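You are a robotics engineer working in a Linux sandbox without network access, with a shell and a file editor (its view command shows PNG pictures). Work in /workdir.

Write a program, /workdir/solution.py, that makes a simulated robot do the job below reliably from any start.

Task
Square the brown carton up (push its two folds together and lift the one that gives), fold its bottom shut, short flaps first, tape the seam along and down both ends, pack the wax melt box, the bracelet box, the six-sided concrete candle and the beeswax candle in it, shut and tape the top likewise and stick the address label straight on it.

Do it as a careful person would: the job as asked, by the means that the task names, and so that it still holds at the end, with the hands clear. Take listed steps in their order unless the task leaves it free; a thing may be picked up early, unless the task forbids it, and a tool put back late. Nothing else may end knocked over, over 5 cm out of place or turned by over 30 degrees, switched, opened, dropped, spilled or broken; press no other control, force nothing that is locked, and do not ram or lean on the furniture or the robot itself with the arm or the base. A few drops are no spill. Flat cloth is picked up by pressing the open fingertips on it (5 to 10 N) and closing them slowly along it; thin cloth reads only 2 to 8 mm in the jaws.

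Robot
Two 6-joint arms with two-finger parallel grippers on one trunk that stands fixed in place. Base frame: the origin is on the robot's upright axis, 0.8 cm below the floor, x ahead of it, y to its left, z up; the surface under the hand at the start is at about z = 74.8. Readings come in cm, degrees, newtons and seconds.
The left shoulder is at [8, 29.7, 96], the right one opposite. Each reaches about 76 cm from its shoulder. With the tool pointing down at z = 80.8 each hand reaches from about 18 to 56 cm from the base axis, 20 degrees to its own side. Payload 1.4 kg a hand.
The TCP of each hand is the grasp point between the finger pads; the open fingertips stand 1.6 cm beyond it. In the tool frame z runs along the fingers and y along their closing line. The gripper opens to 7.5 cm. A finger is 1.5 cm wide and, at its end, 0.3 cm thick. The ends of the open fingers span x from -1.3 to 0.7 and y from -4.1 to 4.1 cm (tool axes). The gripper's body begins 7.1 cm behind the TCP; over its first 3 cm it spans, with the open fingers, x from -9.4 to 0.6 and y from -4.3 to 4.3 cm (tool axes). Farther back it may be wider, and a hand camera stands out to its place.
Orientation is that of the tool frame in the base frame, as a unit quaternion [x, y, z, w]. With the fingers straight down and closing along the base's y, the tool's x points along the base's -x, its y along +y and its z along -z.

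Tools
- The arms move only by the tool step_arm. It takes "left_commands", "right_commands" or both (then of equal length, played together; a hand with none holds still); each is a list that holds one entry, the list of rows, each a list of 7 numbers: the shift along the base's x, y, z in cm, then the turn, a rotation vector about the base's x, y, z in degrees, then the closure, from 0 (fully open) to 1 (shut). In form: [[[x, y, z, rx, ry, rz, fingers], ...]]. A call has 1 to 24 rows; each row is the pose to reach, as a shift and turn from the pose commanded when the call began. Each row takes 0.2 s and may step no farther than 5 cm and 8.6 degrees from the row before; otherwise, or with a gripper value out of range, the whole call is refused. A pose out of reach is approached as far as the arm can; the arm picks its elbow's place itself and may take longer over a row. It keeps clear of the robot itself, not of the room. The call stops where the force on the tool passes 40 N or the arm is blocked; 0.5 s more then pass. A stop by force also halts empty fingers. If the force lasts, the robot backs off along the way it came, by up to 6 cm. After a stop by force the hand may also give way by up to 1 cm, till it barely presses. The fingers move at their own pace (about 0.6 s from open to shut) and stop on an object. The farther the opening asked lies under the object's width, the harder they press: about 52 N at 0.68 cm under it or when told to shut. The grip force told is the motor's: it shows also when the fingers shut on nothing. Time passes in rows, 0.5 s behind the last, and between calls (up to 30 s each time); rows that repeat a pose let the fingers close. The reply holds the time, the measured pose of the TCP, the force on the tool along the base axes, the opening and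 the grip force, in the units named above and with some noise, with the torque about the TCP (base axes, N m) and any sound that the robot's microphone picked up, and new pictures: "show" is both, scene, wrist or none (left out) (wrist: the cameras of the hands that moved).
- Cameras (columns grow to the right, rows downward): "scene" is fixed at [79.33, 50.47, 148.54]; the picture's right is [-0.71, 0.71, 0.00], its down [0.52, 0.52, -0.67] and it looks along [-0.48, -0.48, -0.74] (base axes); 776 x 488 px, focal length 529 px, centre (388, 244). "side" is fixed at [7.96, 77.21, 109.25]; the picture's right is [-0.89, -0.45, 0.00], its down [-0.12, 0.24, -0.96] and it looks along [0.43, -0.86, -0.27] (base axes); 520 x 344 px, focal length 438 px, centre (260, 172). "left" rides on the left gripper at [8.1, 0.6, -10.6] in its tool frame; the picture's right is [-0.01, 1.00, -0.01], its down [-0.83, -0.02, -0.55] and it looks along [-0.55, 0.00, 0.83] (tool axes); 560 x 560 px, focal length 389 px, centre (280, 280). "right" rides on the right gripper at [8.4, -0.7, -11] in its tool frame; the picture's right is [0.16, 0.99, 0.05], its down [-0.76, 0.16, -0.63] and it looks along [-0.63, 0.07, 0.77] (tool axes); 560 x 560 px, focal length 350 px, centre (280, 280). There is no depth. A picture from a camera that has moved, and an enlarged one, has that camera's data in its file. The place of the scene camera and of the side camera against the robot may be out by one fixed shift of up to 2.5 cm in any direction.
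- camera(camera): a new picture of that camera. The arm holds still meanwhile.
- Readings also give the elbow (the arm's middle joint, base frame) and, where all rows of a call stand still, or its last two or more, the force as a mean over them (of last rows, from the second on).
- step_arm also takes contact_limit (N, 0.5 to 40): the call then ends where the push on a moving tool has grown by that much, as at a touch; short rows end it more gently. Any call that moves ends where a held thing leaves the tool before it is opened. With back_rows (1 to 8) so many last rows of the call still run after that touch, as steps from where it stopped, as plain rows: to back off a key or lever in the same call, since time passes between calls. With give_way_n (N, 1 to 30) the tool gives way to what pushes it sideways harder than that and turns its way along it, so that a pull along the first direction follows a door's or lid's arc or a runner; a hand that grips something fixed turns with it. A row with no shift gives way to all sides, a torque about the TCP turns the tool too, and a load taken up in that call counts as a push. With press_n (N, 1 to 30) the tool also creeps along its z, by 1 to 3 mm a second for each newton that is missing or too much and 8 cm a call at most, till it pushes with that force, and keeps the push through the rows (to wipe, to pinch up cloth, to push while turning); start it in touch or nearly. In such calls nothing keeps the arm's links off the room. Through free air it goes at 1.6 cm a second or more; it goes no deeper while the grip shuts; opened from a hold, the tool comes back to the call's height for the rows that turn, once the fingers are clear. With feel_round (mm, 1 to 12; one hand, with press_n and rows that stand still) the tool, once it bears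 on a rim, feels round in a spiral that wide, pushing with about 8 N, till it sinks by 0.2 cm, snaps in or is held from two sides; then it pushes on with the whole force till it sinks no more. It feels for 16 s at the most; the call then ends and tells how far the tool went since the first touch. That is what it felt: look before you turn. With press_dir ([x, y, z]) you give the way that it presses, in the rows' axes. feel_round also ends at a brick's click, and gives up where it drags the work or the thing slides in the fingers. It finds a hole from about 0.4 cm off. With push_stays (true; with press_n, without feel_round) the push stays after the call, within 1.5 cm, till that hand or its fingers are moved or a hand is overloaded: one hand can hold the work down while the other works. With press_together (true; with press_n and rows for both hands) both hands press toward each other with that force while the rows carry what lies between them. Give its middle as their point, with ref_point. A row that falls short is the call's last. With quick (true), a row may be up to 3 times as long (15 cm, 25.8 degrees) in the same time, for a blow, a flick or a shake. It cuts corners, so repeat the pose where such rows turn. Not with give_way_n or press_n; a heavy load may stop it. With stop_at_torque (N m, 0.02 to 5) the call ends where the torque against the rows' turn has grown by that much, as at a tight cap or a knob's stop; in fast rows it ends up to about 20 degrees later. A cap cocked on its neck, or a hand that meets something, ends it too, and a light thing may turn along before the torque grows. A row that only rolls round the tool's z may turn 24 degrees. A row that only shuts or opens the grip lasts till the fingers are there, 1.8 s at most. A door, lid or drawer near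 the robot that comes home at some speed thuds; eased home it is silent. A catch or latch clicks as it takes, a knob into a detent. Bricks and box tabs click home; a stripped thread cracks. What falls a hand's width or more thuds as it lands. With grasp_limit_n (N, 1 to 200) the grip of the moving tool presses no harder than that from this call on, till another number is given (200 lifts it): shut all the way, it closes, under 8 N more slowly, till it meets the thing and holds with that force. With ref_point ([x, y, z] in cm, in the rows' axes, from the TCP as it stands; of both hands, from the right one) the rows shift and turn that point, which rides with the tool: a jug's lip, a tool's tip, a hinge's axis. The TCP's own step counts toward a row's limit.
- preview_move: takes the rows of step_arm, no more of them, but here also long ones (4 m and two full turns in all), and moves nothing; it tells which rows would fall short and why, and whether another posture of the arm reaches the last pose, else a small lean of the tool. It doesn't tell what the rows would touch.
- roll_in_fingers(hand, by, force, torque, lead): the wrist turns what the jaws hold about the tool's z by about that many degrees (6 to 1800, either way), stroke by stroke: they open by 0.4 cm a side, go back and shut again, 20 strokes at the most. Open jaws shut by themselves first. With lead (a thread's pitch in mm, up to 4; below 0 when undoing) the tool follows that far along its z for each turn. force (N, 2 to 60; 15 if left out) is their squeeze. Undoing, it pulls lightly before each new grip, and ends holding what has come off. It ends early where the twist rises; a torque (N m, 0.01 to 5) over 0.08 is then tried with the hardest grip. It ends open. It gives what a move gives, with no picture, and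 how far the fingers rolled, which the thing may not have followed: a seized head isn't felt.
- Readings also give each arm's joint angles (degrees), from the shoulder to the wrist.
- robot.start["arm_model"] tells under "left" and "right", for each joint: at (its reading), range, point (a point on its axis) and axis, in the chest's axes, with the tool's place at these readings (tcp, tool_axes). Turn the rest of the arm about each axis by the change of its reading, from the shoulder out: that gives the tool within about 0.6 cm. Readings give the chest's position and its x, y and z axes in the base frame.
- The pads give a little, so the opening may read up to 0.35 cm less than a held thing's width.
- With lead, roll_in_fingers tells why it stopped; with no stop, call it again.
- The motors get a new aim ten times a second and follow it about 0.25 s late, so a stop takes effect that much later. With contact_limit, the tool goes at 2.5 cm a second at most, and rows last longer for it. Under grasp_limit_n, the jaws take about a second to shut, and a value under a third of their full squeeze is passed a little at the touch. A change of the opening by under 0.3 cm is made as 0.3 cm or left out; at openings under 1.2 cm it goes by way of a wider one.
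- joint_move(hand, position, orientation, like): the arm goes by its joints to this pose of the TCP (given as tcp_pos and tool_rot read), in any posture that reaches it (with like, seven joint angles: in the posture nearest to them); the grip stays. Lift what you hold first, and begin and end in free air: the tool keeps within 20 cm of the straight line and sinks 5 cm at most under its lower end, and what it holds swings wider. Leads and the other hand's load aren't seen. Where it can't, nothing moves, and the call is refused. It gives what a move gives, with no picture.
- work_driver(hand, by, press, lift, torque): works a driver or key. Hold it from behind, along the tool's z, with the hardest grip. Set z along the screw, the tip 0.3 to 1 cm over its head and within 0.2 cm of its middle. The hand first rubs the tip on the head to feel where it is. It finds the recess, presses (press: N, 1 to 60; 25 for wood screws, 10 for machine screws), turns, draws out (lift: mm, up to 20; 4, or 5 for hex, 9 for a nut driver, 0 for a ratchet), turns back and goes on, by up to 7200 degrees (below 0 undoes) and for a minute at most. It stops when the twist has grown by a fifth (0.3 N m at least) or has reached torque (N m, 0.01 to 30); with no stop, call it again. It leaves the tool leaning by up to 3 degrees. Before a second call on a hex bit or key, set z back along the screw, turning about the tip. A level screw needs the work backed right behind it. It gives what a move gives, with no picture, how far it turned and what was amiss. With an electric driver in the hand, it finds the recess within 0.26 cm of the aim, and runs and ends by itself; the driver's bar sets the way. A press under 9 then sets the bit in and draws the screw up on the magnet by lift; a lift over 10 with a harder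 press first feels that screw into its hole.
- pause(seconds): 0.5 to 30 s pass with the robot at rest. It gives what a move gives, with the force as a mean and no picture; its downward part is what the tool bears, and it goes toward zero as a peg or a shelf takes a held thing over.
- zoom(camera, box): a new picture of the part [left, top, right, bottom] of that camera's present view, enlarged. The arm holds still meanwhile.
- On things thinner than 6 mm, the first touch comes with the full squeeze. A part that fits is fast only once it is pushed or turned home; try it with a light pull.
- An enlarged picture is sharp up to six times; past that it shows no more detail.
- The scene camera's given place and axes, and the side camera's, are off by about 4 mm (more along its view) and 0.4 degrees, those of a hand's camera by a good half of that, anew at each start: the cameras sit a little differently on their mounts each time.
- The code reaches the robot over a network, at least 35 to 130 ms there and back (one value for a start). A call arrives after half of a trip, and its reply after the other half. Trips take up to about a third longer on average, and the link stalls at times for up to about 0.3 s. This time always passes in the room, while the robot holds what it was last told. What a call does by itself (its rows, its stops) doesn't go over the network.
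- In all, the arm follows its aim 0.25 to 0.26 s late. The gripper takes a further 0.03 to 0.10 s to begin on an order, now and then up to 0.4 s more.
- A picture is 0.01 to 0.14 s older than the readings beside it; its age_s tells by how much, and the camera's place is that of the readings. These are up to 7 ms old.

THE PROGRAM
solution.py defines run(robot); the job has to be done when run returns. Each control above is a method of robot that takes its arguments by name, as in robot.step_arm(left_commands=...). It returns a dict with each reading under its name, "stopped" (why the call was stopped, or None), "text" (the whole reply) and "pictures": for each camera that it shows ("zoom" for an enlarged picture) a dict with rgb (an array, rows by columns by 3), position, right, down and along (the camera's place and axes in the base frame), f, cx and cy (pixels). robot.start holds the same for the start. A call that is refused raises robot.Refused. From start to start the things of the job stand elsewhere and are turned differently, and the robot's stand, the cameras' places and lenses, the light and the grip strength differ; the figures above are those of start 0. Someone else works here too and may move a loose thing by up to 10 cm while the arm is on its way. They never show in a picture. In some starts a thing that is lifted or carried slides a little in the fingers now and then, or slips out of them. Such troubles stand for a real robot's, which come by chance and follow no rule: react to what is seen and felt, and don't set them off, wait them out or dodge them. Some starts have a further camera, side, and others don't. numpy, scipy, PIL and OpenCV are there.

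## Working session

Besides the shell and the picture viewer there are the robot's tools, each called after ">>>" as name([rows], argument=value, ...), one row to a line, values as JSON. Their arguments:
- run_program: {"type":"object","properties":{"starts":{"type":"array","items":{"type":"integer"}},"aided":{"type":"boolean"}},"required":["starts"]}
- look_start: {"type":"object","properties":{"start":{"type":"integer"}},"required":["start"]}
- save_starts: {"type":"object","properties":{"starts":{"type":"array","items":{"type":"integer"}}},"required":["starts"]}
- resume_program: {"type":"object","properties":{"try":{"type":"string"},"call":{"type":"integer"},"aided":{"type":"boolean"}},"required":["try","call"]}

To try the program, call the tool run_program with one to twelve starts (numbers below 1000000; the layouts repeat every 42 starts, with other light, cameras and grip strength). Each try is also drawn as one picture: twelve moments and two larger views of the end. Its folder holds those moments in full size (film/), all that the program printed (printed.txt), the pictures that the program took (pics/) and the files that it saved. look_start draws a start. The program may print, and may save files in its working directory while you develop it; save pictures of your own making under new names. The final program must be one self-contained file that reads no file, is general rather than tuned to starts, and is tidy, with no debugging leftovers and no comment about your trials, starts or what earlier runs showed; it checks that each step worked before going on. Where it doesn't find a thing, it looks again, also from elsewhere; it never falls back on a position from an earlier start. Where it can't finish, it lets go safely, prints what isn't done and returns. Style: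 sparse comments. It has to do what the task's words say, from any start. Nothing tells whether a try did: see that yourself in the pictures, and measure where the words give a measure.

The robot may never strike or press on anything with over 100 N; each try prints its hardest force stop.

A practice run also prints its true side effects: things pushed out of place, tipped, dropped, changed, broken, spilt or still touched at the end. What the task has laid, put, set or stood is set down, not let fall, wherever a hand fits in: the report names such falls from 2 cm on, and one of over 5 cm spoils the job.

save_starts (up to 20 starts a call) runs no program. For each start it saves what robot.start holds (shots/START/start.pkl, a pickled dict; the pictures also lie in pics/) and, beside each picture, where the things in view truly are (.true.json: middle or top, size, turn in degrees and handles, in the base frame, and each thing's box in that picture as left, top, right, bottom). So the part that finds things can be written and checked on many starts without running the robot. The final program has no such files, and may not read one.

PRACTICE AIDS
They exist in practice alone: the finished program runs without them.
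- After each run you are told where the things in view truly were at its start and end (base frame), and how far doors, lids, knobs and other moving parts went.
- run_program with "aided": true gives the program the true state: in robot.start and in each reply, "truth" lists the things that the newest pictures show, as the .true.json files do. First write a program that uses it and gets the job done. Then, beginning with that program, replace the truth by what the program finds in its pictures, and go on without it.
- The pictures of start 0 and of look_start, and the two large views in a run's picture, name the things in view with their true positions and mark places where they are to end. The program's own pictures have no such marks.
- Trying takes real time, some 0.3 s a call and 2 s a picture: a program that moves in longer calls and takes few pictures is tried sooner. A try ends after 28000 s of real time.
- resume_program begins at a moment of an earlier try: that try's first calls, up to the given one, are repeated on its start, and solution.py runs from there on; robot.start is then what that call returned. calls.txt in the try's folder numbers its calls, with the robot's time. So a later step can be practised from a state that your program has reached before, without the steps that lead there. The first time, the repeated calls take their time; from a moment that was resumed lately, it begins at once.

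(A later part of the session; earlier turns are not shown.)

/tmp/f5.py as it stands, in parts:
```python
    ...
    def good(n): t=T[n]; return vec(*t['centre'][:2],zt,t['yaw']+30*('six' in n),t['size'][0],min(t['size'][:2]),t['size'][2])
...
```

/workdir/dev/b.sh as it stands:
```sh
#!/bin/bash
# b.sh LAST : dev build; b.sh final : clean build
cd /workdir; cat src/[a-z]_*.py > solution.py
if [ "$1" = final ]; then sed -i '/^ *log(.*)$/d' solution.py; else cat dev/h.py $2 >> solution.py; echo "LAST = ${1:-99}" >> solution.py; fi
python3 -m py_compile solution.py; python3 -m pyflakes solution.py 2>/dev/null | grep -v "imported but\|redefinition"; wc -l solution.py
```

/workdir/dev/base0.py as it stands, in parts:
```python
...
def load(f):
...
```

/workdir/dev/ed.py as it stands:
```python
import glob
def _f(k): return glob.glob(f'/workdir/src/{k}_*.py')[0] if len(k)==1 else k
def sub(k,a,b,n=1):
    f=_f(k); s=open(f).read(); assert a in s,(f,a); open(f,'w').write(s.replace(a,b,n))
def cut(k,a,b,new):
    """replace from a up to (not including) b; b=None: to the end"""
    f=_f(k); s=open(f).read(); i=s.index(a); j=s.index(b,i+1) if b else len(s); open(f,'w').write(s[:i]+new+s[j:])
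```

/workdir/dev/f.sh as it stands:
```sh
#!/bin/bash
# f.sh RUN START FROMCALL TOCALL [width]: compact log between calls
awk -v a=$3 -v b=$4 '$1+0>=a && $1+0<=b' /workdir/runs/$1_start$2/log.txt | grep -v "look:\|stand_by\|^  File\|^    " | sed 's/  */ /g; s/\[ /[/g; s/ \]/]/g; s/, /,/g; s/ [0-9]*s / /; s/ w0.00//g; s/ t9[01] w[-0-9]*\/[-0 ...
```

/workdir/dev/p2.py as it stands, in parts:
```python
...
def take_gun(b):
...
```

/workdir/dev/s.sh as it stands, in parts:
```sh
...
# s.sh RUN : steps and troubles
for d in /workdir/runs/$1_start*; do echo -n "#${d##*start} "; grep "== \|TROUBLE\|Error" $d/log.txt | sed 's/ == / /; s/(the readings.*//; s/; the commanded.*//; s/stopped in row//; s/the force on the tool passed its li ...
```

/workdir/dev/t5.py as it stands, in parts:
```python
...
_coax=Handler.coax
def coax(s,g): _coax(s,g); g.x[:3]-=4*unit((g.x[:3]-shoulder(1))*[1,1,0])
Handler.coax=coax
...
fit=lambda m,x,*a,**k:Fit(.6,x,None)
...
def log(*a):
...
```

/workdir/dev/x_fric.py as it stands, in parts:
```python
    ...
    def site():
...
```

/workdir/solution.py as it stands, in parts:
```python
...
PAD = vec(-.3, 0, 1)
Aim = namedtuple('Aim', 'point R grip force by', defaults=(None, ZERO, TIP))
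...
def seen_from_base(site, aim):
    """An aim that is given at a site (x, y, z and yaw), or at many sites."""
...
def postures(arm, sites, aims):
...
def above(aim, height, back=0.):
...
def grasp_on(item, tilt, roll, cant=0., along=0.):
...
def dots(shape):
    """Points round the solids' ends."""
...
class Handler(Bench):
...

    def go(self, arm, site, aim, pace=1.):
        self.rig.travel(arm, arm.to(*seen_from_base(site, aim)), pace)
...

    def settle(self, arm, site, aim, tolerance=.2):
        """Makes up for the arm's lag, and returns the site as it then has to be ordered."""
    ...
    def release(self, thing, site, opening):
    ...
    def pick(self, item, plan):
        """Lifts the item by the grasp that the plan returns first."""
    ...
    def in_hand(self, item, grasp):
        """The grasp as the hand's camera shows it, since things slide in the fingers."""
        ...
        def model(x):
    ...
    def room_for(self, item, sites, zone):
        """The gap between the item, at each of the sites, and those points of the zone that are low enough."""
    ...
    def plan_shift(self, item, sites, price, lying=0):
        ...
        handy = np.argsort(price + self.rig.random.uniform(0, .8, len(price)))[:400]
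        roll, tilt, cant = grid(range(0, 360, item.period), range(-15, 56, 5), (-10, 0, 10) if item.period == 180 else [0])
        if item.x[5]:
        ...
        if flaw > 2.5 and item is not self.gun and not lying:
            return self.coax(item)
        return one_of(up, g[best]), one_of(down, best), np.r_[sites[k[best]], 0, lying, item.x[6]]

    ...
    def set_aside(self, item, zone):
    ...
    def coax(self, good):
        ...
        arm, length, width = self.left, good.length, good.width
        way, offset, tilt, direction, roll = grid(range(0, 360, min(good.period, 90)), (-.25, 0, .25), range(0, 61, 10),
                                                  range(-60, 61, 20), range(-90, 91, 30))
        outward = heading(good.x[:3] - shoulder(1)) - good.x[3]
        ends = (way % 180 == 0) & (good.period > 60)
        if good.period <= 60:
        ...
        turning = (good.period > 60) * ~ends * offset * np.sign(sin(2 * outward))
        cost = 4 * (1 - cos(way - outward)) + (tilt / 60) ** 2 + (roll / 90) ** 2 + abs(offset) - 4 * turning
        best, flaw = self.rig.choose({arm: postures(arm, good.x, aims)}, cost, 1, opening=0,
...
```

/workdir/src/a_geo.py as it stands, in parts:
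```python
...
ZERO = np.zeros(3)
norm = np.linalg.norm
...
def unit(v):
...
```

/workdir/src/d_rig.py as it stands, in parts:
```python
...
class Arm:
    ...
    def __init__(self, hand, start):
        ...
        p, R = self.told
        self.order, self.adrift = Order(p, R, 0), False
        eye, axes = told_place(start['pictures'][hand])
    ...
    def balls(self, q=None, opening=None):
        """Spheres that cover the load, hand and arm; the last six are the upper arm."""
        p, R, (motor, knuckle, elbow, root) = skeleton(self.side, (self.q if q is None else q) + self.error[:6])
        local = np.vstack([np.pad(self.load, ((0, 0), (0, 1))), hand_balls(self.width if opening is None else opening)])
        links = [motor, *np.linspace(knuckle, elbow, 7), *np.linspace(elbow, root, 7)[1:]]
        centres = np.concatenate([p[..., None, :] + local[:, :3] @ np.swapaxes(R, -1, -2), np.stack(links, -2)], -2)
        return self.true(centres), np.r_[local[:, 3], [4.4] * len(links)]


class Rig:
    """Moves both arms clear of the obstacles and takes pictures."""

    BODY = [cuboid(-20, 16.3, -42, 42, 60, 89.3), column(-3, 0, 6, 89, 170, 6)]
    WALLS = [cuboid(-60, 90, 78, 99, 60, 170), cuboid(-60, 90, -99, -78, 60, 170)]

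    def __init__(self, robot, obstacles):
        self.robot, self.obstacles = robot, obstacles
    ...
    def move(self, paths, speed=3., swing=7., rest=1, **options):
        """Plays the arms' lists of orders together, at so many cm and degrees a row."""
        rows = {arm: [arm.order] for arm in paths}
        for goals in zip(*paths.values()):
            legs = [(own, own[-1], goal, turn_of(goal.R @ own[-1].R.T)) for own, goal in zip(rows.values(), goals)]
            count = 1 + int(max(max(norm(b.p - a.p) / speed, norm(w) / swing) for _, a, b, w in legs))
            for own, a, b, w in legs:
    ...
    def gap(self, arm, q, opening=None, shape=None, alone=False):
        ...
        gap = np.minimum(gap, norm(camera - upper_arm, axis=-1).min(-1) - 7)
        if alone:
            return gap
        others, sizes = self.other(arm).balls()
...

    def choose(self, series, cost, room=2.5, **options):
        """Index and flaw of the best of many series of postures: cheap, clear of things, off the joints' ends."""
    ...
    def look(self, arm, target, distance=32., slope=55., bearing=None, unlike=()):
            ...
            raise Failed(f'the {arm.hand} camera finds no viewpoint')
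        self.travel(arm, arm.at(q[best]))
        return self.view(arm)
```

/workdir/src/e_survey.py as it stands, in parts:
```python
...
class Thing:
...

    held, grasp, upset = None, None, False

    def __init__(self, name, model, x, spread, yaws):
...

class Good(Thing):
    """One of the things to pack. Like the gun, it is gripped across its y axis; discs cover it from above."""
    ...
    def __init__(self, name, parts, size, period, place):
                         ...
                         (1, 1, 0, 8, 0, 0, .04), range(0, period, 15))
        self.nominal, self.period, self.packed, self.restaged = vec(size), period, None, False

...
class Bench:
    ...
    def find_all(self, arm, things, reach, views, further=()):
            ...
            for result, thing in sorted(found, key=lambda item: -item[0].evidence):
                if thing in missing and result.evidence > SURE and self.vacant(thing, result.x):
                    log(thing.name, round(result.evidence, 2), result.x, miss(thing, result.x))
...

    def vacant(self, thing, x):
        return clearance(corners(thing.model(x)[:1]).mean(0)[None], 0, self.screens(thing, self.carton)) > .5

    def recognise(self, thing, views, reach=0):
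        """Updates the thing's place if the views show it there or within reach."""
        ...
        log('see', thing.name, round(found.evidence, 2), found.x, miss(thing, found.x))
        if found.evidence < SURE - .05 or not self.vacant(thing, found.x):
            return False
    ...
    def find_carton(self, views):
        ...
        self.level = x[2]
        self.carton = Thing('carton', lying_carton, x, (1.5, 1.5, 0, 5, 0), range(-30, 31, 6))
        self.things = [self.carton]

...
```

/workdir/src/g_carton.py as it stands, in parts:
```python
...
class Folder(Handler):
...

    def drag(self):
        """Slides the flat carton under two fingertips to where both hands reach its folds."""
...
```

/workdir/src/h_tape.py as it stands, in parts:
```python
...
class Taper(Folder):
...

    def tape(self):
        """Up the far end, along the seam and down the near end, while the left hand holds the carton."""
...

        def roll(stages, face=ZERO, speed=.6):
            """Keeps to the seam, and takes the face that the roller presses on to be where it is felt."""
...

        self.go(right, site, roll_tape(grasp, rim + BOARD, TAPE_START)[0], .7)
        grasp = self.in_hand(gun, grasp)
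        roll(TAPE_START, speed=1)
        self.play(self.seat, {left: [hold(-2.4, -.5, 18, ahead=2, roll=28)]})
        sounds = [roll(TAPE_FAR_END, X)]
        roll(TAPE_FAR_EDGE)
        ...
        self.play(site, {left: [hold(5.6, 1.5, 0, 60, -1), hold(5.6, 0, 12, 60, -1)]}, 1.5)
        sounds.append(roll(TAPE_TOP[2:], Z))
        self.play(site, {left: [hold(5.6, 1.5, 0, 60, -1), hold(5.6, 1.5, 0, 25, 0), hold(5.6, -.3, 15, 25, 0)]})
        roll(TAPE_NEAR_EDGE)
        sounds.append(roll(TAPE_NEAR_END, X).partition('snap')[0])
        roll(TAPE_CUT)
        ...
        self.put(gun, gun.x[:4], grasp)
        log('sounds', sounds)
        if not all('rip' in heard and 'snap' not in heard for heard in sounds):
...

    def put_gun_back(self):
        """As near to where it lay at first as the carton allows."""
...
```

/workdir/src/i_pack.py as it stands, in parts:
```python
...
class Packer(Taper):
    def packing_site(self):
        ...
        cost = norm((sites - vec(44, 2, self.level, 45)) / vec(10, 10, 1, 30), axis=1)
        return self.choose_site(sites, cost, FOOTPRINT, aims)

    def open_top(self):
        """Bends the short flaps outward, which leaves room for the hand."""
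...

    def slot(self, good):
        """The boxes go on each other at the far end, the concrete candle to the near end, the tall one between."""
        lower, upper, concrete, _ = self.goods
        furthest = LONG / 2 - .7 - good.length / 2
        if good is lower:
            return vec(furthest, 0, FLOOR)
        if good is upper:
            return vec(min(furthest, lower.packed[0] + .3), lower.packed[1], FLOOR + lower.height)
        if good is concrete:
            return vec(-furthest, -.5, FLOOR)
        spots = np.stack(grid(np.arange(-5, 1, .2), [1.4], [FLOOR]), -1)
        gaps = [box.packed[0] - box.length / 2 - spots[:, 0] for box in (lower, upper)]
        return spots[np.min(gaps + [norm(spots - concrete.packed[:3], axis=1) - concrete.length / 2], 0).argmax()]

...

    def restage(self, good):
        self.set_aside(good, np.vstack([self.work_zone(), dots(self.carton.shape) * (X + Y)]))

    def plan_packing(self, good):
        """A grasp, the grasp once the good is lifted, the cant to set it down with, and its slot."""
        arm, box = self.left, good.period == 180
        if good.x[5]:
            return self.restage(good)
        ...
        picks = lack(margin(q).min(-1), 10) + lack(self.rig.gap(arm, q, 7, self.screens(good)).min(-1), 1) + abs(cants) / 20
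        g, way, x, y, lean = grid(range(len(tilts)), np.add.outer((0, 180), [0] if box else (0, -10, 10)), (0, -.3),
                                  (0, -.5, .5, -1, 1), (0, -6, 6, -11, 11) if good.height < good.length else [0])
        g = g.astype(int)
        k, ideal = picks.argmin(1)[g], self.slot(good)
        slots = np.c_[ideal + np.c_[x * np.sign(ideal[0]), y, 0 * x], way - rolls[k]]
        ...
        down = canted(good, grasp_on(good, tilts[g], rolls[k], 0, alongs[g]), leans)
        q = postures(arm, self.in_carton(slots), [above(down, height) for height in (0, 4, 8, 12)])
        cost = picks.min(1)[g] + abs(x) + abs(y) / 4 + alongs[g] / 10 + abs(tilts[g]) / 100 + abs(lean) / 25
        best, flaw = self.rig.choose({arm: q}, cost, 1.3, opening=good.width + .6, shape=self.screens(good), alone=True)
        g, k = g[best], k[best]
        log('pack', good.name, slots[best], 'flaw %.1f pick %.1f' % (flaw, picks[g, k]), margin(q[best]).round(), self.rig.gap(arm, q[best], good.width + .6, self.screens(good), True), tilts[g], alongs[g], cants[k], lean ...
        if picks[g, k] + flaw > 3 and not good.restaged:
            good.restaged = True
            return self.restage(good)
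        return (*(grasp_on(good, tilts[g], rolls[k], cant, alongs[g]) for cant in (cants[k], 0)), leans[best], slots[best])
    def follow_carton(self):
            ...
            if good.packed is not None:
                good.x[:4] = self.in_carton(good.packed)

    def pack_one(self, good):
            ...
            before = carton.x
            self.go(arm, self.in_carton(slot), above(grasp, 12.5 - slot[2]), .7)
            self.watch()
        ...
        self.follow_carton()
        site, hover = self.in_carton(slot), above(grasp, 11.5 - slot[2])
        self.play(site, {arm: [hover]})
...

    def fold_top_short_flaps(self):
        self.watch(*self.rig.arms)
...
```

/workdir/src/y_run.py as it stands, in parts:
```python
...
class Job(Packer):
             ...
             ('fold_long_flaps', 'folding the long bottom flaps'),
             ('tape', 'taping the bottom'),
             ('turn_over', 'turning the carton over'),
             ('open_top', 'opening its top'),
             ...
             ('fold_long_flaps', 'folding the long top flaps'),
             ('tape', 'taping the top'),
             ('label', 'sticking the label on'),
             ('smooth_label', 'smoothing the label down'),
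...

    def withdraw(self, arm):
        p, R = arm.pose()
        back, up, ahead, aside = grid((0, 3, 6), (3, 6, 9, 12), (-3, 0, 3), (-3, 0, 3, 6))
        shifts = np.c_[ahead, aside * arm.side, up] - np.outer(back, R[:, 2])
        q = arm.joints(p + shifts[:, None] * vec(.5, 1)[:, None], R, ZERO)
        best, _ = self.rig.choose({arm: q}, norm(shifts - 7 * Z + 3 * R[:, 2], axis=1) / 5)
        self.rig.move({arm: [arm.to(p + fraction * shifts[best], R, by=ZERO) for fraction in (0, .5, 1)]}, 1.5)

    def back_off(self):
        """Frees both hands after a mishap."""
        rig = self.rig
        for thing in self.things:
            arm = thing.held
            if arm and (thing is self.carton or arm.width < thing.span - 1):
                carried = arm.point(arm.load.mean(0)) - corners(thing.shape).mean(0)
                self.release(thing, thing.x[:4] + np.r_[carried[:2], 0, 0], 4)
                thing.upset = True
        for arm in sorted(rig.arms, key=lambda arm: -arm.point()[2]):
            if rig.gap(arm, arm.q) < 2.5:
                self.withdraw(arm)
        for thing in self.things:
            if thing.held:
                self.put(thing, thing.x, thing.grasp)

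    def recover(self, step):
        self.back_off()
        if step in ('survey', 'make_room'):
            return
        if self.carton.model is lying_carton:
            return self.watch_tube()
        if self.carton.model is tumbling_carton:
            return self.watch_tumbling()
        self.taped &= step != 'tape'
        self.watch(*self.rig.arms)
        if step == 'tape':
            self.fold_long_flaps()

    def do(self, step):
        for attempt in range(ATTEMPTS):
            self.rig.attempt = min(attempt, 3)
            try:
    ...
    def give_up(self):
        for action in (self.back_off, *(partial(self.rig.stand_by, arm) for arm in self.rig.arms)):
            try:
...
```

```bash
cd /workdir && grep -h "shift tape gun" runs/07[3-6]*/log.txt | awk '{print $(NF-1)}' | sort -n | uniq -c | tr '\n' ' '; echo; sed -n '/def make_room/,/def work_zone/p' src/g_carton.py;  sed -n '/def carry(/,$p' src/g_carton.py; sed -n '/^def push_short_flap/,/^class Folder/p' src/g_carton.py
```

```text
      5 -15.0       1 -10.0       1 -5.0       1 0.0       2 5.0       2 10.0       2 15.0       2 20.0       2 25.0       3 30.0      12 35.0      17 40.0       3 45.0       1 55.0 
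    def make_room(self):
        """Chooses where to square the carton, and moves what lies where it or the hands will go."""
        now = self.carton.x[:4]
        sites = np.vstack([now, self.sites(range(36, 54, 2), range(-4, 21, 2), range(-110, -69, 10))])
        cost = norm(wrap(sites - vec(43, 8, self.level, -90)) / vec(8, 8, 1, 25), axis=1) / 2 + .6 * (sites != now).any(1)
        aims = {self.left: [poke_fold(1, 0, 1.5, 0), *map(stop_fold, (100, 118, 135))],
                self.right: [poke_fold(-1, 1, 1.5, 0), fork_fold(90), fork_fold(135)]}
        aims[self.right] += [seen_from_base(vec(0, 0, 0, 180), aim) for aim in self.tube_pinch(90)]
        self.goal = self.choose_site(sites, cost, dots([cuboid(-12, 27, -9, 13, 0, 0)]), aims, [*self.goods, self.gun])
        zone = [self.swept(self.goal, np.linspace(.4, 1, 4)), self.work_zone()]
        for arm, own in aims.items():
            centres, radii = arm.balls(postures(arm, self.goal, own), 2)
            zone += [(centres + np.outer(radii, unit(out - Z))).reshape(-1, 3) for out in (X, Y, -X, -Y)]
        zone = np.vstack(zone)
        for item in [*sorted(self.goods, key=lambda good: norm(good.x[:3] - shoulder(1)) - 5 * good.height), self.gun]:
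            if self.room_for(item, item.x, zone) < 1 or item is self.gun and self.awkward(item, item.x) > 1.5:
                self.rig.stand_by(self.rig.other(self.arm_for(item)))
                self.set_aside(item, np.vstack([zone, self.swept(self.goal, (0, .2))]))

    def work_zone(self):
    def carry(self, goal):
        """Moves the standing carton by its right flap."""
        carton, arm = self.carton, self.right
        for attempt in range(4):
            off = wrap(goal - carton.x[:4])
            if norm(off[:2]) < 1.5 + attempt / 4 and abs(off[3]) < 5 + attempt:
                return
            grasp = pinch_right_flap(rim_height(carton.x), carton.x[RIGHT_FLAP])
            self.rig.stand_by(self.left)
            self.go(arm, carton.x, above(grasp, 3, 4)._replace(grip=closure(5)))
            self.play(carton.x, {arm: [grasp]}, 2)
            self.take(arm, carton, (.15, .7), 30)
            way = [seen_from_base(carton.x[:4] + f * off, above(grasp, .5)) for f in np.linspace(0, 1, 8)]
            self.play(np.zeros(4), {arm: [*way, seen_from_base(goal, grasp)]}, 1.2, swing=4, rest=2)
            self.settle(arm, goal, grasp, .8)
            self.rig.move({arm: [Order(*arm.told, None)]}, 1)
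            self.release(carton, goal, 4)
            self.rig.move({arm: [arm.shifted(3 * Z - 4 * arm.order.R[:, 2])]})
            self.watch(*self.rig.arms)
        raise Failed('the carton does not get to its place')

    def crease_long_flap(self, flap, furthest):
        """Breaks the stiff crease in the fingers, since a push would slide the light carton away."""
        site, arm = self.carton.x, self.right
        pinched = partial(pinch_left_flap if flap == LEFT_FLAP else pinch_right_flap, rim_height(site))
        self.rig.stand_by(self.left)
        self.go(arm, site, above(pinched(site[flap]), 3, 4)._replace(grip=closure(5)))
        self.play(site, {arm: [pinched(site[flap])]}, 2)
        self.rig.grip(arm, 1, 40)
        bending = [pinched(angle)._replace(force=-7 * Z) for angle in np.linspace(site[flap], furthest, 4)]
        site[flap] = furthest - 21 * np.sign(furthest)
        self.play(site, {arm: [*bending, pinched(site[flap])]}, swing=3)
        self.rig.grip(arm, closure(4))
        self.play(site, {arm: [above(pinched(site[flap]), 2, 5)]}, 2)

    def clear_long_flaps(self):
        """A long flap that leans in at all would jam the short ones."""
        for flap in (LEFT_FLAP, RIGHT_FLAP):
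            for furthest in (-28, -36):
                if self.carton.x[flap] > 1.5 * (1 - self.rig.attempt):
                    self.crease_long_flap(flap, furthest)
                    self.watch(*self.rig.arms)

    def plough_right_flap(self, rim):
        """The left hand meanwhile backs the light carton."""
        site, left, right = self.carton.x, self.left, self.right
        push, hold = partial(push_right_flap, rim), partial(hold_right_flap, rim)
        self.go(left, site, back_wall(rim, 2.5))
        self.play(site, {left: [back_wall(rim, -.3)]})
        self.go(right, site, push(-10.8, 5.8))
        self.play(site, {right: [push(-8, 5.8), push(-4.3, 5.2, 1)]}, .7)
        self.play(site, {right: [push(.4, 4.8), push(-.1, 2.5, 2), push(-1.6, .6, 7), push(-3.4, .6, 12)]}, .8)
        self.play(site, {left: [back_wall(rim, 3.5, 1)]}, 2)
        self.play(site, {right: [push(-4.4, 1, 1), hold(-4.8, 1, 1), hold(-3.6, .3, 17)]})

    def trap_short_flaps(self, rim):
        """The left hand holds both springy short flaps down until the right long flap leans over them."""
        site, left, right = self.carton.x, self.left, self.right
        span, start = partial(span_short_flaps, rim), site[RIGHT_FLAP]
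        press = max((partial(press_right_edge, rim, azimuth) for azimuth in range(46, 77, 2)),
                    key=lambda aim: min(margin(postures(right, site, [aim(start), aim(40), aim(88)])).min(), 14))
        self.rig.stand_by(right)
        self.go(left, site, span(.3, 1.8, 9))
        self.play(site, {left: [span(.3, 1.8, 3.5), span(-.2, 1.8, 1.2, 3), span(-1.3, 1.8, -.4, 8)]}, .8, rest=3)
        self.go(right, site, above(press(start), 2.5))
        self.play(site, {right: [press(start), *(press(angle, 7.5) for angle in np.linspace(start, max(start, 27), 4))]}, .7)
        self.play(site, {left: [span(-1.8, 2.4, 1), span(-4, 2.8, 5), span(-5.5, 3.5, 10), span(-5, 10, 11)]}, 1.5)
        self.play(site, {right: [press(angle, 5.5) for angle in (45, 60, 75, 88)]}, .7)
        self.rig.wait(5)
        self.play(site, {right: [press(75, 3), press(62, 1), press(50), above(press(48), 4)]})
        site[[NEAR_FLAP, RIGHT_FLAP, FAR_FLAP]] = 86, 48, 86
        self.watch(left, right)
        if self.carton.x[RIGHT_FLAP] < 30:
            raise Failed('the long flap does not get over the short ones')

    def lower_right_flap(self, rim):
        """Follows the leaning flap's arc, since a finger that slides on it drags the carton along."""
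        site, hold = self.carton.x, partial(hold_right_flap, rim)
        arc = [hold(*on_right_flap(angle, 3.9), down) for angle, down in np.linspace((site[RIGHT_FLAP], 0), (90, 17), 5)]
        self.go(self.right, site, above(arc[0], 0, 4))
        self.play(site, {self.right: arc}, .7)

    def fold_left_flap(self, rim):
        """The right hand meanwhile keeps its flap and the carton down."""
        carton, left, right = self.carton, self.left, self.right
        site, push, hold = carton.x, partial(push_left_flap, rim), partial(hold_right_flap, rim)
        site[[NEAR_FLAP, RIGHT_FLAP, FAR_FLAP]] = 90
        self.watch(left)
        self.go(left, carton.x, push(11, 6.4, 0, 62))
        self.play(carton.x, {left: [push(8, 6.4, 0, 62), push(4.5, 6.3, 0, 66), push(1.5, 6), push(0, 5), push(-1.6, 3.5),
                                    push(-2.4, .6, 3), push(-2.4, -.1, 14)]}, .7)
        self.play(site, {right: [hold(-3.6, .6), hold(-4.4, 3), push_right_flap(rim, -7.6, 10)]}, 1.5)
        self.play(carton.x, {left: [push(-2.4, -.1, 14, roll=28)]})
        carton.x[LEFT_FLAP] = 90

    def fold_long_flaps(self):
        """Ends with the left fingers across both flaps."""
        carton = self.carton
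        rim = rim_height(carton.x) + .1
        if carton.x[RIGHT_FLAP] < 30:
            self.carry(self.taping_site(rim))
        if carton.x[[NEAR_FLAP, FAR_FLAP]].min() < 78 and carton.x[RIGHT_FLAP] < 30:
            self.trap_short_flaps(rim)
        elif carton.x[[LEFT_FLAP, RIGHT_FLAP]].max() < 18:
            self.crease_long_flap(LEFT_FLAP, 48)
        (self.plough_right_flap if carton.x[RIGHT_FLAP] < 30 else self.lower_right_flap)(rim)
        self.fold_left_flap(rim)
        self.seat = carton.x
        self.watch(self.right)
        moved = wrap(carton.x - self.seat)
        if carton.x[[LEFT_FLAP, RIGHT_FLAP]].min() < 78 or norm(moved[:2]) > 3 or abs(moved[3]) > 10:
            raise Failed('the long flaps are not shut')
def push_short_flap(side, rim, angle, push, radius, face=1):
    """Closed fingers on the outer (1) or inner (-1) face of the short flap at that side of the crosswise carton."""
    inward = -side * X
    normal = face * (inward * cos(angle) - Z * sin(angle))
    lean = np.interp(angle, (-60, 0, 110, 160), (.7, .36, .36, -.08)) * (face > 0)
    R = frame(lean * inward - .3 * Y - Z, X)
    point = vec(side * LONG / 2, 1.5, rim) + radius * (inward * sin(angle) + Z * cos(angle)) - .5 * normal
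    return Aim(point, R, 1, push * normal, vec(-.4, 0, 1.6))


def span_short_flaps(rim, x, y, z, down=0.):
    """The left fingertips on the far short flap, and the heel of that hand on the near one."""
    return Aim(vec(x, y, rim + z), turn(-5 * X) @ leaning(39, 0, 180), 1, -down * Z, vec(-5.4, 0, -1.8))


def push_left_flap(rim, y, z, down=0., tilt=78., x=-1.5, ahead=0., roll=0.):
    """The left fingers, nearly level and across the carton."""
    return Aim(vec(x, y, rim + z), leaning(tilt, -90, -90) @ spin(roll), 1, vec(ahead, 0, -down))


def back_wall(rim, out, up=0.):
    """The left fingertips keep the carton from sliding their way."""
    return Aim(vec(-3.5, SHORT / 2 + .5 + out, rim - 1.5 + up), leaning(65, -90, -90), .1)


def push_right_flap(rim, y, z, down=0.):
    return Aim(vec(-4.5, y, rim + z), frame(vec(.75, .9, -1), Y), 1, -down * Z)


def hold_right_flap(rim, y, z, down=0.):
    return Aim(vec(-3.3, y, rim + z), leaning(32, 70, 70), 1, -down * Z)


def on_right_flap(angle, radius):
    """The y and the height of a point on its outer face."""
    return radius * sin(angle) - BOARD * cos(angle) - SHORT / 2, radius * cos(angle) + BOARD * sin(angle)


def press_right_edge(rim, azimuth, angle, push=0.):
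    """The underside of the right fingers on the flap's edge."""
    R = leaning(np.interp(angle, (40, 85), (68, 38)), azimuth, azimuth + 205)
    return Aim(vec(4.2, *on_right_flap(angle, FLAP)) + rim * Z, R, 1,
               push * vec(0, np.interp(angle, (20, 45), (.35, .1)), -.9), vec(-3.2, 0, -.9))


class Folder(Handler):
```

```bash
cd /workdir && dev/f.sh 076 54 460 481 230 's/ B[-0-9,]* / /; s/stopped in row/row/'; grep -h "gap-\?[0-9]" runs/07[56]*/log.txt | sed 's/^[0-9]* [0-9]*s *\([a-z_]*\):\([0-9]*\).*gap\([-0-9.]*\).*/\1 \3/' | awk '{n[$1]++; if(!($1 in m)||$2<m[$1])m[$1]=$2; s[$1]+=$2} END{for(k in n) print k,n[k],m[k],s[k]/n[k]}'
```

```text
460 trap_short_flaps:1704 R[51.6 3.8 95.2] F[-1 1 -3] m17 C[43.0,6.1,79.5] y36 T85,87,1,44 
465 watch 0.55 [47.6 0.1 74.1 36.4 90.2 1. 86. 44.8 86.9 90.] ERR[-0. 0.1 0.2] 0 C[43.0,6.1,79.5] y36 T85,87,1,44
467 lower_right_flap:1714 R[48.4 -7.8 91.8] F[-10 -3 -3] m7 C[43.0,6.1,79.5] y36 T85,87,1,44 
471 lower_right_flap:1715 !!STOP row 1 (row 1: the arm would meet the other arm; short by 0.5 cm and 1.0 degrees) R[46.9 -5.4 85.8] F[6 2 8] m17 C[43.0,6.1,79.5] y36 T89,89,1,79 
471 !!TROUBLE row 1 (row 1: the arm would meet the other arm; short by 0.5 cm and 1.0 degrees)
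475 withdraw:2176 !!STOP row 1 (row 1: the arm would meet the other arm; short by 1.3 cm and 0.0 degrees) L[37.6 -0. 97.9] F[-1 5 -2] m16 C[43.0,6.1,79.5] y36 T89,89,1,79 
475 !!TROUBLE row 1 (row 1: the arm would meet the other arm; short by 1.3 cm and 0.0 degrees)
479 withdraw:2176 !!STOP row 1 (row 1: the arm would meet the other arm; short by 1.4 cm and 0.0 degrees) L[37.6 -0. 97.9] F[-1 6 -2] m16 C[43.0,6.1,79.5] y36 T89,89,1,79 
479 !!TROUBLE row 1 (row 1: the arm would meet the other arm; short by 1.4 cm and 0.0 degrees)
tape 17 1.8 2.67059
roll 127 0.2 2.33858
bend_short_flaps 1 3.0 3
trap_short_flaps 5 2.4 2.8
fold_left_flap 34 0.8 1.50294
```

```bash
cd /workdir && grep -n "taped\|\.seat" src/*.py | cut -c1-140; cat > /tmp/e.py <<'EOF'
exec(open('/workdir/dev/ed.py').read())
# rig: idle arm makes way, sagging load
sub('d', "self.order, self.adrift = Order(p, R, 0), False", "self.order, self.adrift, self.idle = Order(p, R, 0), False, False")
sub('d', '''Spheres that cover the load, hand and arm;''', '''Spheres that cover the sagging load, the hand and the arm;''')
sub('d', '''        local = np.vstack([np.pad(self.load, ((0, 0), (0, 1))), hand_balls(self.width if opening is None else opening)])
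''', '''        local = np.vstack([np.insert(self.load, 3, self.weight / 2, 1), hand_balls(self.width if opening is None else opening)])
''')
sub('d', '''        rows = {arm: [arm.order] for arm in paths}
''', '''        rows = {arm: [arm.order] for arm in paths}
        for arm in paths:
            arm.idle = False
''')
cut('d', "        if alone:\n", "    def choose(", '''        return gap if alone else np.minimum(gap, self.other(arm).distance(centres, radii) - 2)

    def make_way(self, arm, orders):
        """Takes the other hand away if it has only been looking and the orders lead near it."""
        other = self.other(arm)
        if other.idle and min(other.distance(*arm.balls(inverse(arm.side, *order[:2]))) for order in orders) < 7:
            self.stand_by(other)

''')
sub('d', '''[4.4] * len(links)]
''', '''[4.4] * len(links)]

    def distance(self, centres, radii):
        """From one set of spheres, or from each of many."""
        own, sizes = self.balls()
        gaps = np.full(centres.shape[:-1], 99.)
        near = ((centres > own.min(0) - 16) & (centres < own.max(0) + 16)).all(-1)
        gaps[near] = (cdist(centres[near], own) - sizes).min(1)
        return (gaps - radii).min(-1)
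''')
sub('d', '''        self.travel(arm, arm.at(q[best]))
        return self.view(arm)''', '''        self.travel(arm, arm.at(q[best]))
        arm.idle = True
        return self.view(arm)''')
cut('f', "    def go(self", "    def settle(", '''    def orders(self, arm, site, aims):
        orders = [arm.to(*seen_from_base(site, aim)) for aim in aims]
        self.rig.make_way(arm, orders)
        return orders

    def go(self, arm, site, aim, pace=1.):
        self.rig.travel(arm, *self.orders(arm, site, [aim]), pace)

    def play(self, site, paths, speed=1., **options):
        self.rig.move({arm: self.orders(arm, site, aims) for arm, aims in paths.items()}, speed, **options)

''')
sub('f', "range(-15, 56, 5), (-10, 0, 10)", "range(max(-15, item.tilt - 33), 56, 5),\n                                (-10, 0, 10)")
# coax towards the planned site, neighbours first
sub('f', "            return self.coax(item)\n", "            return self.coax(item, sites[handy[0]])\n")
cut('f', "    def coax(", "        way, offset, tilt", '''    def coax(self, good, site):
        """Draws a good that can't be gripped where it lies toward the site with a fingertip."""
        arm, length, width = self.left, good.length, good.width
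        toward_site = unit((site - good.x[:4])[:3])
        for other in self.goods:
            in_the_way = norm((good.x[:3] + 4 * toward_site - other.x[:3])[:2]) < (length + other.length) / 2 + 1
            if other is not good and in_the_way and other.packed is None and not other.restaged:
                return self.restage(other)
''')
sub('f', "        outward = heading(good.x[:3] - shoulder(1)) - good.x[3]\n", "        outward, behind = (heading(line) - good.x[3] for line in (good.x[:3] - shoulder(1), -toward_site))\n")
sub('f', "4 * (1 - cos(way - outward))", "4 * (1 - cos(way - behind))")
cut('i', "    def restage(", "    def plan_packing", "")
sub('f', "    def coax(", '''    def work_zone(self):
        points = np.stack(grid(range(28, 65), range(-20, 19), [self.level]), -1)
        return points[norm(points - self.on_table(46, -1), 3, axis=1) < 18]

    def restage(self, good):
        good.restaged = True
        self.set_aside(good, np.vstack([self.work_zone(), dots(self.carton.shape) * (X + Y)]))

    def coax(''')
cut('g', "    def work_zone(", "    def drag(self", "")
sub('i', "            good.restaged = True\n", "")
# vacant
cut('e', "    def vacant(", "    def recognise(", '''    def plausible(self, thing, found, views):
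        """Not where another thing is seen as well, nor in the carton unless it was put there."""
        middle, carton = corners(thing.model(found.x)[:1]).mean(0), self.carton
        if thing is not carton and carton.model is standing_carton and carton.holds(middle) != (thing.packed is not None):
            return False
        rivals = [other for other in self.things if other not in (thing, carton) and clearance(middle[None], 0, other.shape) < .5]
        return all(fit(other.model, other.x, other.spread, views).evidence < found.evidence - .15 for other in rivals)

''')
sub('e', "self.vacant(thing, result.x)", "self.plausible(thing, result, views)")
sub('e', "self.vacant(thing, found.x)", "self.plausible(thing, found, views)")
sub('e', "    held, grasp, upset = None, None, False\n", "    held, grasp, packed, upset = None, None, None, False\n")
sub('e', "self.nominal, self.period, self.packed, self.restaged = vec(size), period, None, False", "self.nominal, self.period, self.restaged = vec(size), period, False")
sub('e', "class Good(Thing):", '''class Carton(Thing):
    def __init__(self, x):
        super().__init__('carton', lying_carton, x, (1.5, 1.5, 0, 5, 0), range(-30, 31, 6))

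    def site_of(self, slot):
        return np.concatenate([self.x[:3] + slot[..., :3] @ spin(self.x[3]).T, self.x[3] + slot[..., 3:]], -1)

    def slot_of(self, site):
        return np.r_[(site[:3] - self.x[:3]) @ spin(self.x[3]), site[3:4] - self.x[3]]

    def holds(self, point):
        return bool((abs(self.slot_of(point)[:2]) < (LONG / 2, SHORT / 2)).all())


class Good(Thing):''')
sub('e', "Thing('carton', lying_carton, x, (1.5, 1.5, 0, 5, 0), range(-30, 31, 6))\n        self.things", "Carton(x)\n        self.things")
EOF
python3 /tmp/e.py; grep -n "def fit\|def best_fit\|def evidence\|^SURE\|def clearance\|^FOOTPRINT" -A1 src/*.py | cut -c1-170; cat dev/t5.py
```

```text
src/g_carton.py:103:    taped = False
src/g_carton.py:315:        spread, enough = (TAPED_SPREAD, .32) if self.taped else (STANDING_SPREAD, .4)
src/g_carton.py:316:        loose = range(4) if arms and not self.taped else ()
src/g_carton.py:465:        self.seat = carton.x
src/g_carton.py:467:        moved = wrap(carton.x - self.seat)
src/h_tape.py:61:        self.play(self.seat, {left: [hold(-2.4, -.5, 18, ahead=2, roll=28)]})
src/h_tape.py:65:        self.play(self.seat, {left: [hold(-2.4, .6, 2, roll=28), hold(-1, 1.5, roll=28)]}, 1.5)
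src/h_tape.py:81:        carton, self.taped = self.carton, True
src/h_tape.py:162:            carton.model, carton.x, self.taped = tumbling_carton, np.r_[carton.x[:4], 0], False
src/y_run.py:58:        self.taped &= step != 'tape'
src/y_run.py:92:    print('The carton is packed, taped and labelled.')
src/b_vis.py:48:def clearance(centres, radii, shape, most=4.):
src/b_vis.py-49-    """The gap between each set of spheres and a shape, as far as it is under the most."""
--
src/b_vis.py:212:def evidence(shape, views, screens=(), unseen=0.):
src/b_vis.py-213-    """Mean edge strength on the outline, drawn toward a set value where little of it is in view."""
--
src/b_vis.py:242:def fit(model, guess, spread, views, window=1., screens=(), slack=1.):
src/b_vis.py-243-    """Refines a model's parameters together with the places of the cameras."""
--
src/b_vis.py:272:def best_fit(model, guesses, spread, views, **options):
src/b_vis.py-273-    return max((fit(model, x, spread, views, **options) for x in guesses), key=lambda found: found.evidence)
--
src/e_survey.py:6:SURE = .5
src/e_survey.py-7-GOODS = (('wax melt box', box_parts, (8.62, 5.27, 2.64), 180),
--
src/g_carton.py:6:FOOTPRINT = np.stack(grid(np.linspace(-10.5, 10.5, 7), np.linspace(-7.5, 7.5, 5), [0]), -1)
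src/g_carton.py-7-LEFT_FLAP, NEAR_FLAP, RIGHT_FLAP, FAR_FLAP = range(5, 9)
__name__='x'
exec(open('/workdir/dev/lay.py').read())
def kin(s):
    f=Fake(start=pickle.load(open(f'/workdir/runs/057_start{s}/start.pkl','rb'))); j=load_job(f'/tmp/job_{s}.pkl',f); j.rig.robot=f; j.rig.attempt=0; f.rig=j.rig
    return j
Bench.recognise=lambda *a,**k:True
Rig.view=lambda *a:None
_take=Handler.take
Handler.take=lambda s,arm,th,w,*a:_take(s,arm,th,(-1,9),*a)
_coax=Handler.coax
def coax(s,g): _coax(s,g); g.x[:3]-=4*unit((g.x[:3]-shoulder(1))*[1,1,0])
Handler.coax=coax
def wt(s): s.carton.x[4]=90
Folder.watch_tube=wt; Folder.watch_angle=lambda *a:None; Rig.scene=lambda *a:None
Folder.watch=lambda s,*arms:[s.rig.look(a,s.carton.x[:3]+rim_height(s.carton.x)*Z,32,50) for a in arms]
search=lambda m,x,*a:[x]
Handler.in_hand=lambda s,i,g:g
roller_state=lambda *a:()
miss=lambda *a:''
fit=lambda m,x,*a,**k:Fit(.6,x,None)
_sb=Rig.stand_by
_log=log
def log(*a):
    if a and a[0] not in('roller','refine','packed','tops','shrink','shift'): print(*a)
def mv(s,paths,*a,**k):
    fr=[f for f in traceback.extract_stack() if f.name not in ('mv','travel','grip','go','play')]
    m={arm.hand[0]:round(min(margin(inverse(arm.side,*o[:2])) for o in paths[arm])) for arm in paths}
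    _move(s,paths,*a,**k)
    (c1,r1),(c2,r2)=(arm.balls() for arm in s.arms); gap=(cdist(c1,c2)-r2-r1[:,None]).min()
    if min(m.values())<-1 or gap<1 and fr[-1].name not in('tape','roll'): print('  !',fr[-1].name,fr[-1].lineno,m,'gap %.1f'%gap)
Rig.move=mv
ims=[]
for s in sys.argv[1:]:
    j=kin(s); print('##',s,j.carton.x); t=time.time(); t0=DEV['t']
    S=[(j.screens(),(190,190,190)),(j.fixed,(0,0,0))]
    try:
        j.make_room()
        def sb(r,arm):
            j.carton.x[:4]=j.goal; _sb(r,arm)
        Rig.stand_by=sb
        j.drag(); Rig.stand_by=_sb; S+=[(j.screens(),(200,0,0))]; j.break_open(0); j.carton.x[4]=40; j.square()
        for st,_ in j.STEPS[3:]: getattr(j,st)()
        S+=[(j.carton.shape+j.gun.shape,(0,0,255))]; print('## gun',wrap(j.gun.x[:4]-j.gun_home))
    except Failed as e: print('FAILED',e,[f.name for f in traceback.extract_tb(e.__traceback__)])
    Rig.stand_by=_sb
    print(round(time.time()-t),round(DEV['t']-t0)); ims.append(top(S,s))
montage(ims,'/workdir/view/a.png',3,1)
```

```bash
cd /workdir && cat > /tmp/e.py <<'EOF'
exec(open('/workdir/dev/ed.py').read())
cut('i', "    def slot(self", "    def plan_packing", '''    def slot(self, good):
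        """The boxes go on each other at the far end, the concrete candle to the near end, the tall one between."""
        lower, upper, concrete, _ = self.goods
        furthest = LONG / 2 - .7 - good.length / 2
        if good is lower:
            return vec(furthest, -.5, FLOOR)
        if good is upper:
            return vec(min(furthest, lower.packed[0]), lower.packed[1], FLOOR + lower.height)
        if good is concrete:
            return vec(-furthest, -1.8, FLOOR)
        return vec((concrete.packed[0] + lower.packed[0]) / 2 - 1.3, 1.5, FLOOR)

''')
cut('i', "        g, way, x, y, lean = grid(", "        g = g.astype(int)", '''        g, way, x, y, lean = grid(range(len(tilts)), np.add.outer((0, 180), [0] if box else (0, -10, 10)),
                                  np.linspace(-.9, .9, 7) if tall else (0, -.3), (0, -.5, .5, -1, 1),
                                  [0] if tall else (0, -6, 6, -11, 11))
''')
sub('i', "        arm, box = self.left, good.period == 180\n", "        arm, box, tall = self.left, good.period == 180, good.height > good.length\n")
sub('i', '''        q = postures(arm, self.in_carton(slots), [above''', '''        sites = self.carton.site_of(slots)
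        q = postures(arm, sites, [above''')
sub('i', '''        cost = picks.min(1)[g] + abs(x) + abs(y) / 4 + alongs[g] / 10 + abs(tilts[g]) / 100 + abs(lean) / 25
''', '''        cost = picks.min(1)[g] + abs(y) / 4 + alongs[g] / 10 + abs(tilts[g]) / 100 + abs(lean) / 25
        cost += 2 * lack(self.room_for(good, sites, dots(self.screens(good, self.carton))), 1.8) if tall else abs(x)
''')
sub('i', "cants[k], lean[best])\n        if picks", "cants[k], lean[best], self.room_for(good, sites[best], dots(self.screens(good, self.carton))).round(1))\n        if picks")
sub('i', "self.in_carton(good.packed)", "self.carton.site_of(good.packed)")
sub('i', "self.in_carton(slot), above(grasp, 12.5", "carton.site_of(slot), above(grasp, 12.5")
cut('i', "        site, hover = self.in_carton(slot)", "    def fold_top_short_flaps", '''        self.lower_into_slot(good, grasp, slot)

    def lower_into_slot(self, good, grasp, slot):
        """The low goods are drawn up to the end walls, to leave room for the tall one."""
        carton, arm = self.carton, self.left
        site, hover, low = carton.site_of(slot), above(grasp, 11.5 - slot[2]), above(grasp, .25)
        self.play(site, {arm: [hover]})
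        track = self.settle(arm, site, hover)
        self.play(track, {arm: [low]}, contact_limit=22)
        log('lag', (arm.point(PAD) - seen_from_base(site, low).point) @ spin(carton.x[3]))
        if (arm.point(PAD) - seen_from_base(site, low).point)[2] > .8:
            self.play(track, {arm: [hover]}, 1.5)
            raise Failed(f'the {good.name} does not get down to its place')
        tuck = np.r_[.5 * np.sign(slot[0]) * toward(carton.x[3]), 0] * (good.height < good.length)
        self.play(track + tuck, {arm: [low]})
        self.release(good, site + tuck, good.width + 1)
        good.packed = carton.slot_of(good.x)
        self.play(track, {arm: [hover]}, 1.5)
        if not self.recognise(good, [self.rig.view(arm), self.rig.look(arm, good.middle, 30, 75)], 3):
            raise Failed(f'the {good.name} is not where it was set down')
        good.packed = carton.slot_of(good.x)
        log('packed', good.packed, slot)

    def pack(self):
        self.rig.stand_by(self.right)
        for good in self.goods:
            if good.packed is None:
                self.pack_one(good)
        self.things = [thing for thing in self.things if thing not in self.goods]

''')
sub('i', '''        return self.choose_site(sites, cost, FOOTPRINT, aims)

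    def open_top''', '''        flared = seen_from_base(sites[:, None], Aim(FOOTPRINT * (1.7, 1, 0), np.eye(3))).point
        cost += sum(lack(norm(flared - good.x[:3], axis=-1).min(1), 7) for good in self.goods) / 3
        return self.choose_site(sites, cost, FOOTPRINT, aims)

    def open_top''')
# taping
cut('h', "    def tape(self):", "        def roll(stages", '''    def take_gun(self):
        gun, site = self.gun, self.carton.x
        self.sounds = []
        grasp, = self.pick(gun, lambda: [grasp_on(gun, gun.tilt, 0)])
        self.go(self.right, site, roll_tape(grasp, rim_height(site) + BOARD, TAPE_START)[0], .7)
        gun.grasp = self.in_hand(gun, grasp)

    def run_tape(self):
        """Up the far end, along the seam and down the near end, while the left hand holds the carton."""
        rig, gun, grasp, left, right = self.rig, self.gun, self.gun.grasp, self.left, self.right
        site, rim = self.carton.x, rim_height(self.carton.x)
        hold, track = partial(push_left_flap, rim + .1), site[:4].copy()

''')
cut('h', "        self.go(right, site, roll_tape(grasp, rim + BOARD, TAPE_START)[0], .7)\n", "        roll(TAPE_START, speed=1)", "")
sub('h', "sounds = [roll(TAPE_FAR_END, X)]", "self.sounds.append(roll(TAPE_FAR_END, X))")
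sub('h', "        sounds.append(roll(TAPE_TOP", "        self.sounds.append(roll(TAPE_TOP")
sub('h', "        sounds.append(roll(TAPE_NEAR", "        self.sounds.append(roll(TAPE_NEAR")
cut('h', "        log('sounds', sounds)", "    def put_gun_back", '''        log('sounds', self.sounds)

    def tape_has_run(self):
        return sum('rip' in heard and 'snap' not in heard for heard in self.sounds) == 3

    def seam_is_covered(self):
        carton, self.taped = self.carton, True
        carton.x[LEFT_FLAP:FAR_FLAP + 1] = 90
        top = rim_height(carton.x) + BOARD
        strip = partial(upright, [cuboid(-LONG / 2 - BOARD, LONG / 2 + BOARD, -2.4, 2.4, top, top + .01)])
        with suppress(Failed):
            views = self.watch(*self.rig.arms)
            found = fit(strip, carton.x[:4], (1, 1, 0, 3), views)
            log('strip', found.evidence, (found.x[:3] - carton.x[:3]) @ spin(carton.x[3]), found.x[3] - carton.x[3])
            if found.evidence > .35 and norm(found.x[:3] - carton.x[:3]) < 1.8:
                return True
        self.taped = False
        return False

    def tape(self):
        if not self.tape_has_run():
            self.run_tape()
        if not self.tape_has_run():
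            raise Failed('the tape did not run off in one piece')
        if not self.seam_is_covered():
            raise Failed('the tape does not cover the seam')

    def prepare_to_tape_again(self):
        if not (self.sounds and self.seam_is_covered()):
            self.watch(*self.rig.arms)
            self.fold_long_flaps()
        elif self.tape_has_run():
            return
        else:
            self.seat = self.carton.x
            self.go(self.left, self.seat, push_left_flap(rim_height(self.seat), -2.4, 2, roll=28))
        self.take_gun()

''')
sub('g', "    taped = False\n", "    taped, sounds = False, ()\n")
# recovery
cut('y', "    def withdraw(", "    def do(self", '''    def withdraw(self, arm):
        p, R = arm.pose()
        back, up, ahead, aside = grid((0, 3, 6), (3, 6, 9, 12), (-3, 0, 3), (-3, 0, 3, 6, 9))
        shifts = np.c_[ahead, aside * arm.side, up] - np.outer(back, R[:, 2])
        q = arm.joints(p + shifts[:, None] * vec(.5, 1)[:, None], R, ZERO)
        cost = norm(shifts - 7 * Z + 3 * R[:, 2], axis=1) / 5 + 4 * lack(self.rig.other(arm).distance(*arm.balls(q)).min(1), 10)
        best, _ = self.rig.choose({arm: q}, cost)
        self.rig.move({arm: [arm.to(p + fraction * shifts[best], R, by=ZERO) for fraction in (0, .5, 1)]}, 1.5)

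    def note_slip(self, thing):
        arm, carton = thing.held, self.carton
        carried = arm.point(arm.load.mean(0)) - corners(thing.shape).mean(0)
        self.release(thing, thing.x[:4] + np.r_[carried[:2], 0, 0], 4)
        thing.upset = True
        if thing in self.goods and carton.model is standing_carton and carton.holds(thing.middle):
            thing.packed = carton.slot_of(thing.x)

    def back_off(self, *arms):
        """Frees the hands after a mishap."""
        for thing in self.things:
            if thing.held and (thing is self.carton or thing.held.width < thing.span - 1):
                self.note_slip(thing)
        for arm in sorted(arms, key=lambda arm: -arm.point()[2]):
            if self.rig.gap(arm, arm.q) < 2.5:
                with suppress(Failed):
                    self.withdraw(arm)
        for thing in self.things:
            if thing.held:
                self.put(thing, thing.x, thing.grasp)

    def recover(self, step):
        if step == 'take_gun':
            return self.back_off(self.right)
        self.back_off(*self.rig.arms)
        if step in ('survey', 'make_room', 'put_gun_back'):
            return
        if self.carton.model is lying_carton:
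            self.watch_tube()
        elif self.carton.model is tumbling_carton:
            self.watch_tumbling()
        elif step == 'tape':
            self.prepare_to_tape_again()
        else:
            self.watch(*self.rig.arms)

''')
sub('y', "for action in (self.back_off, *(partial", "for action in (partial(self.back_off, *self.rig.arms), *(partial")
sub('y', "             ('tape', 'taping the bottom'),\n", "             ('take_gun', 'taking the tape gun'),\n             ('tape', 'taping the bottom'),\n")
sub('y', "             ('tape', 'taping the top'),\n", "             ('take_gun', 'taking the tape gun again'),\n             ('tape', 'taping the top'),\n")
EOF
python3 /tmp/e.py; dev/b.sh; python3 dev/t5.py 3 4 6 7 2>&1 | grep -v "^site\|^side\|^label\|^strip\|^sounds\|^slack\|^lag" | sed 's/  */ /g' | cut -c1-170
```

```text
2409 solution.py
## 3 [ 47.37 -0.43 75.11 -70.92 2.1 ]
 ! run_tape 69 {'l': 25} gap -1.3
FAILED the carton has slipped from the fingertips ['<module>', 'turn_over', 'swing_over', 'carry_by_walls']
4 356
## 4 [ 32.47 -1.16 73.52 -21.33 2.1 ]
 ! run_tape 69 {'l': 27} gap -1.3
FAILED the carton has slipped from the fingertips ['<module>', 'turn_over', 'swing_over', 'carry_by_walls']
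5 379
## 6 [ 53.25 17.78 74.29 -99.9 2.1 ]
 ! run_tape 69 {'l': 28} gap -1.3
FAILED the carton has slipped from the fingertips ['<module>', 'turn_over', 'swing_over', 'carry_by_walls']
6 371
## 7 [ 41.45 -6.46 73.41 -97.11 2.1 ]
 ! run_tape 69 {'l': 23} gap -1.3
FAILED the carton has slipped from the fingertips ['<module>', 'turn_over', 'swing_over', 'carry_by_walls']
5 375
```

```bash
cd /workdir && sed -i "s/not in('tape','roll')/not in('run_tape','roll')/; s/^ims=\[\]/def cbw(s,place,legs): s.carton.x[:4]=legs[-1][-1][0]\nTaper.carry_by_walls=cbw\nims=[]/" dev/t5.py; python3 dev/t5.py 3 4 6 7 9 2>&1 | grep -v "^side\|^label\|^strip\|^sounds\|^slack\|^lag" | sed 's/  */ /g; s/\(^site.*cost [^ ]*\).*/\1/' | cut -c1-170
```

```text
## 3 [ 47.37 -0.43 75.11 -70.92 2.1 ]
site [ 44. 8. 75.11 -90. ] flaw 0.0 cost 0.7
site [44. -6. 75.11 75. ] flaw 0.0 cost 1.1
site [47. -3. 75.11 30. ] flaw 0.0 cost 0.1
site [45. 8. 75.11 65. ] flaw 2.2 cost 1.6
Traceback (most recent call last):
 File "/workdir/dev/t5.py", line 44, in <module>
 for st,_ in j.STEPS[3:]: getattr(j,st)()
 ~~~~~~~~~~~~~^^
 File "/workdir/src/i_pack.py", line 156, in pack
 self.pack_one(good)
 ~~~~~~~~~~~~~^^^^^^
 File "/workdir/src/i_pack.py", line 116, in pack_one
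 _, grasp, lean, slot = self.pick(good, lambda: self.plan_packing(good))
 ~~~~~~~~~^^^^^^^^^^^^^^^^^^^^^^^^^^^^^^^^^^^^^^^
 File "/workdir/src/f_goods.py", line 95, in pick
 chosen, planned = plan(), item.x
 ~~~~^^
 File "/workdir/src/i_pack.py", line 116, in <lambda>
 _, grasp, lean, slot = self.pick(good, lambda: self.plan_packing(good))
 ~~~~~~~~~~~~~~~~~^^^^^^
 File "/workdir/src/i_pack.py", line 98, in plan_packing
 sites = self.carton.site_of(slots)
 ^^^^^^^^^^^^^^^^^^^
AttributeError: 'Thing' object has no attribute 'site_of'
```

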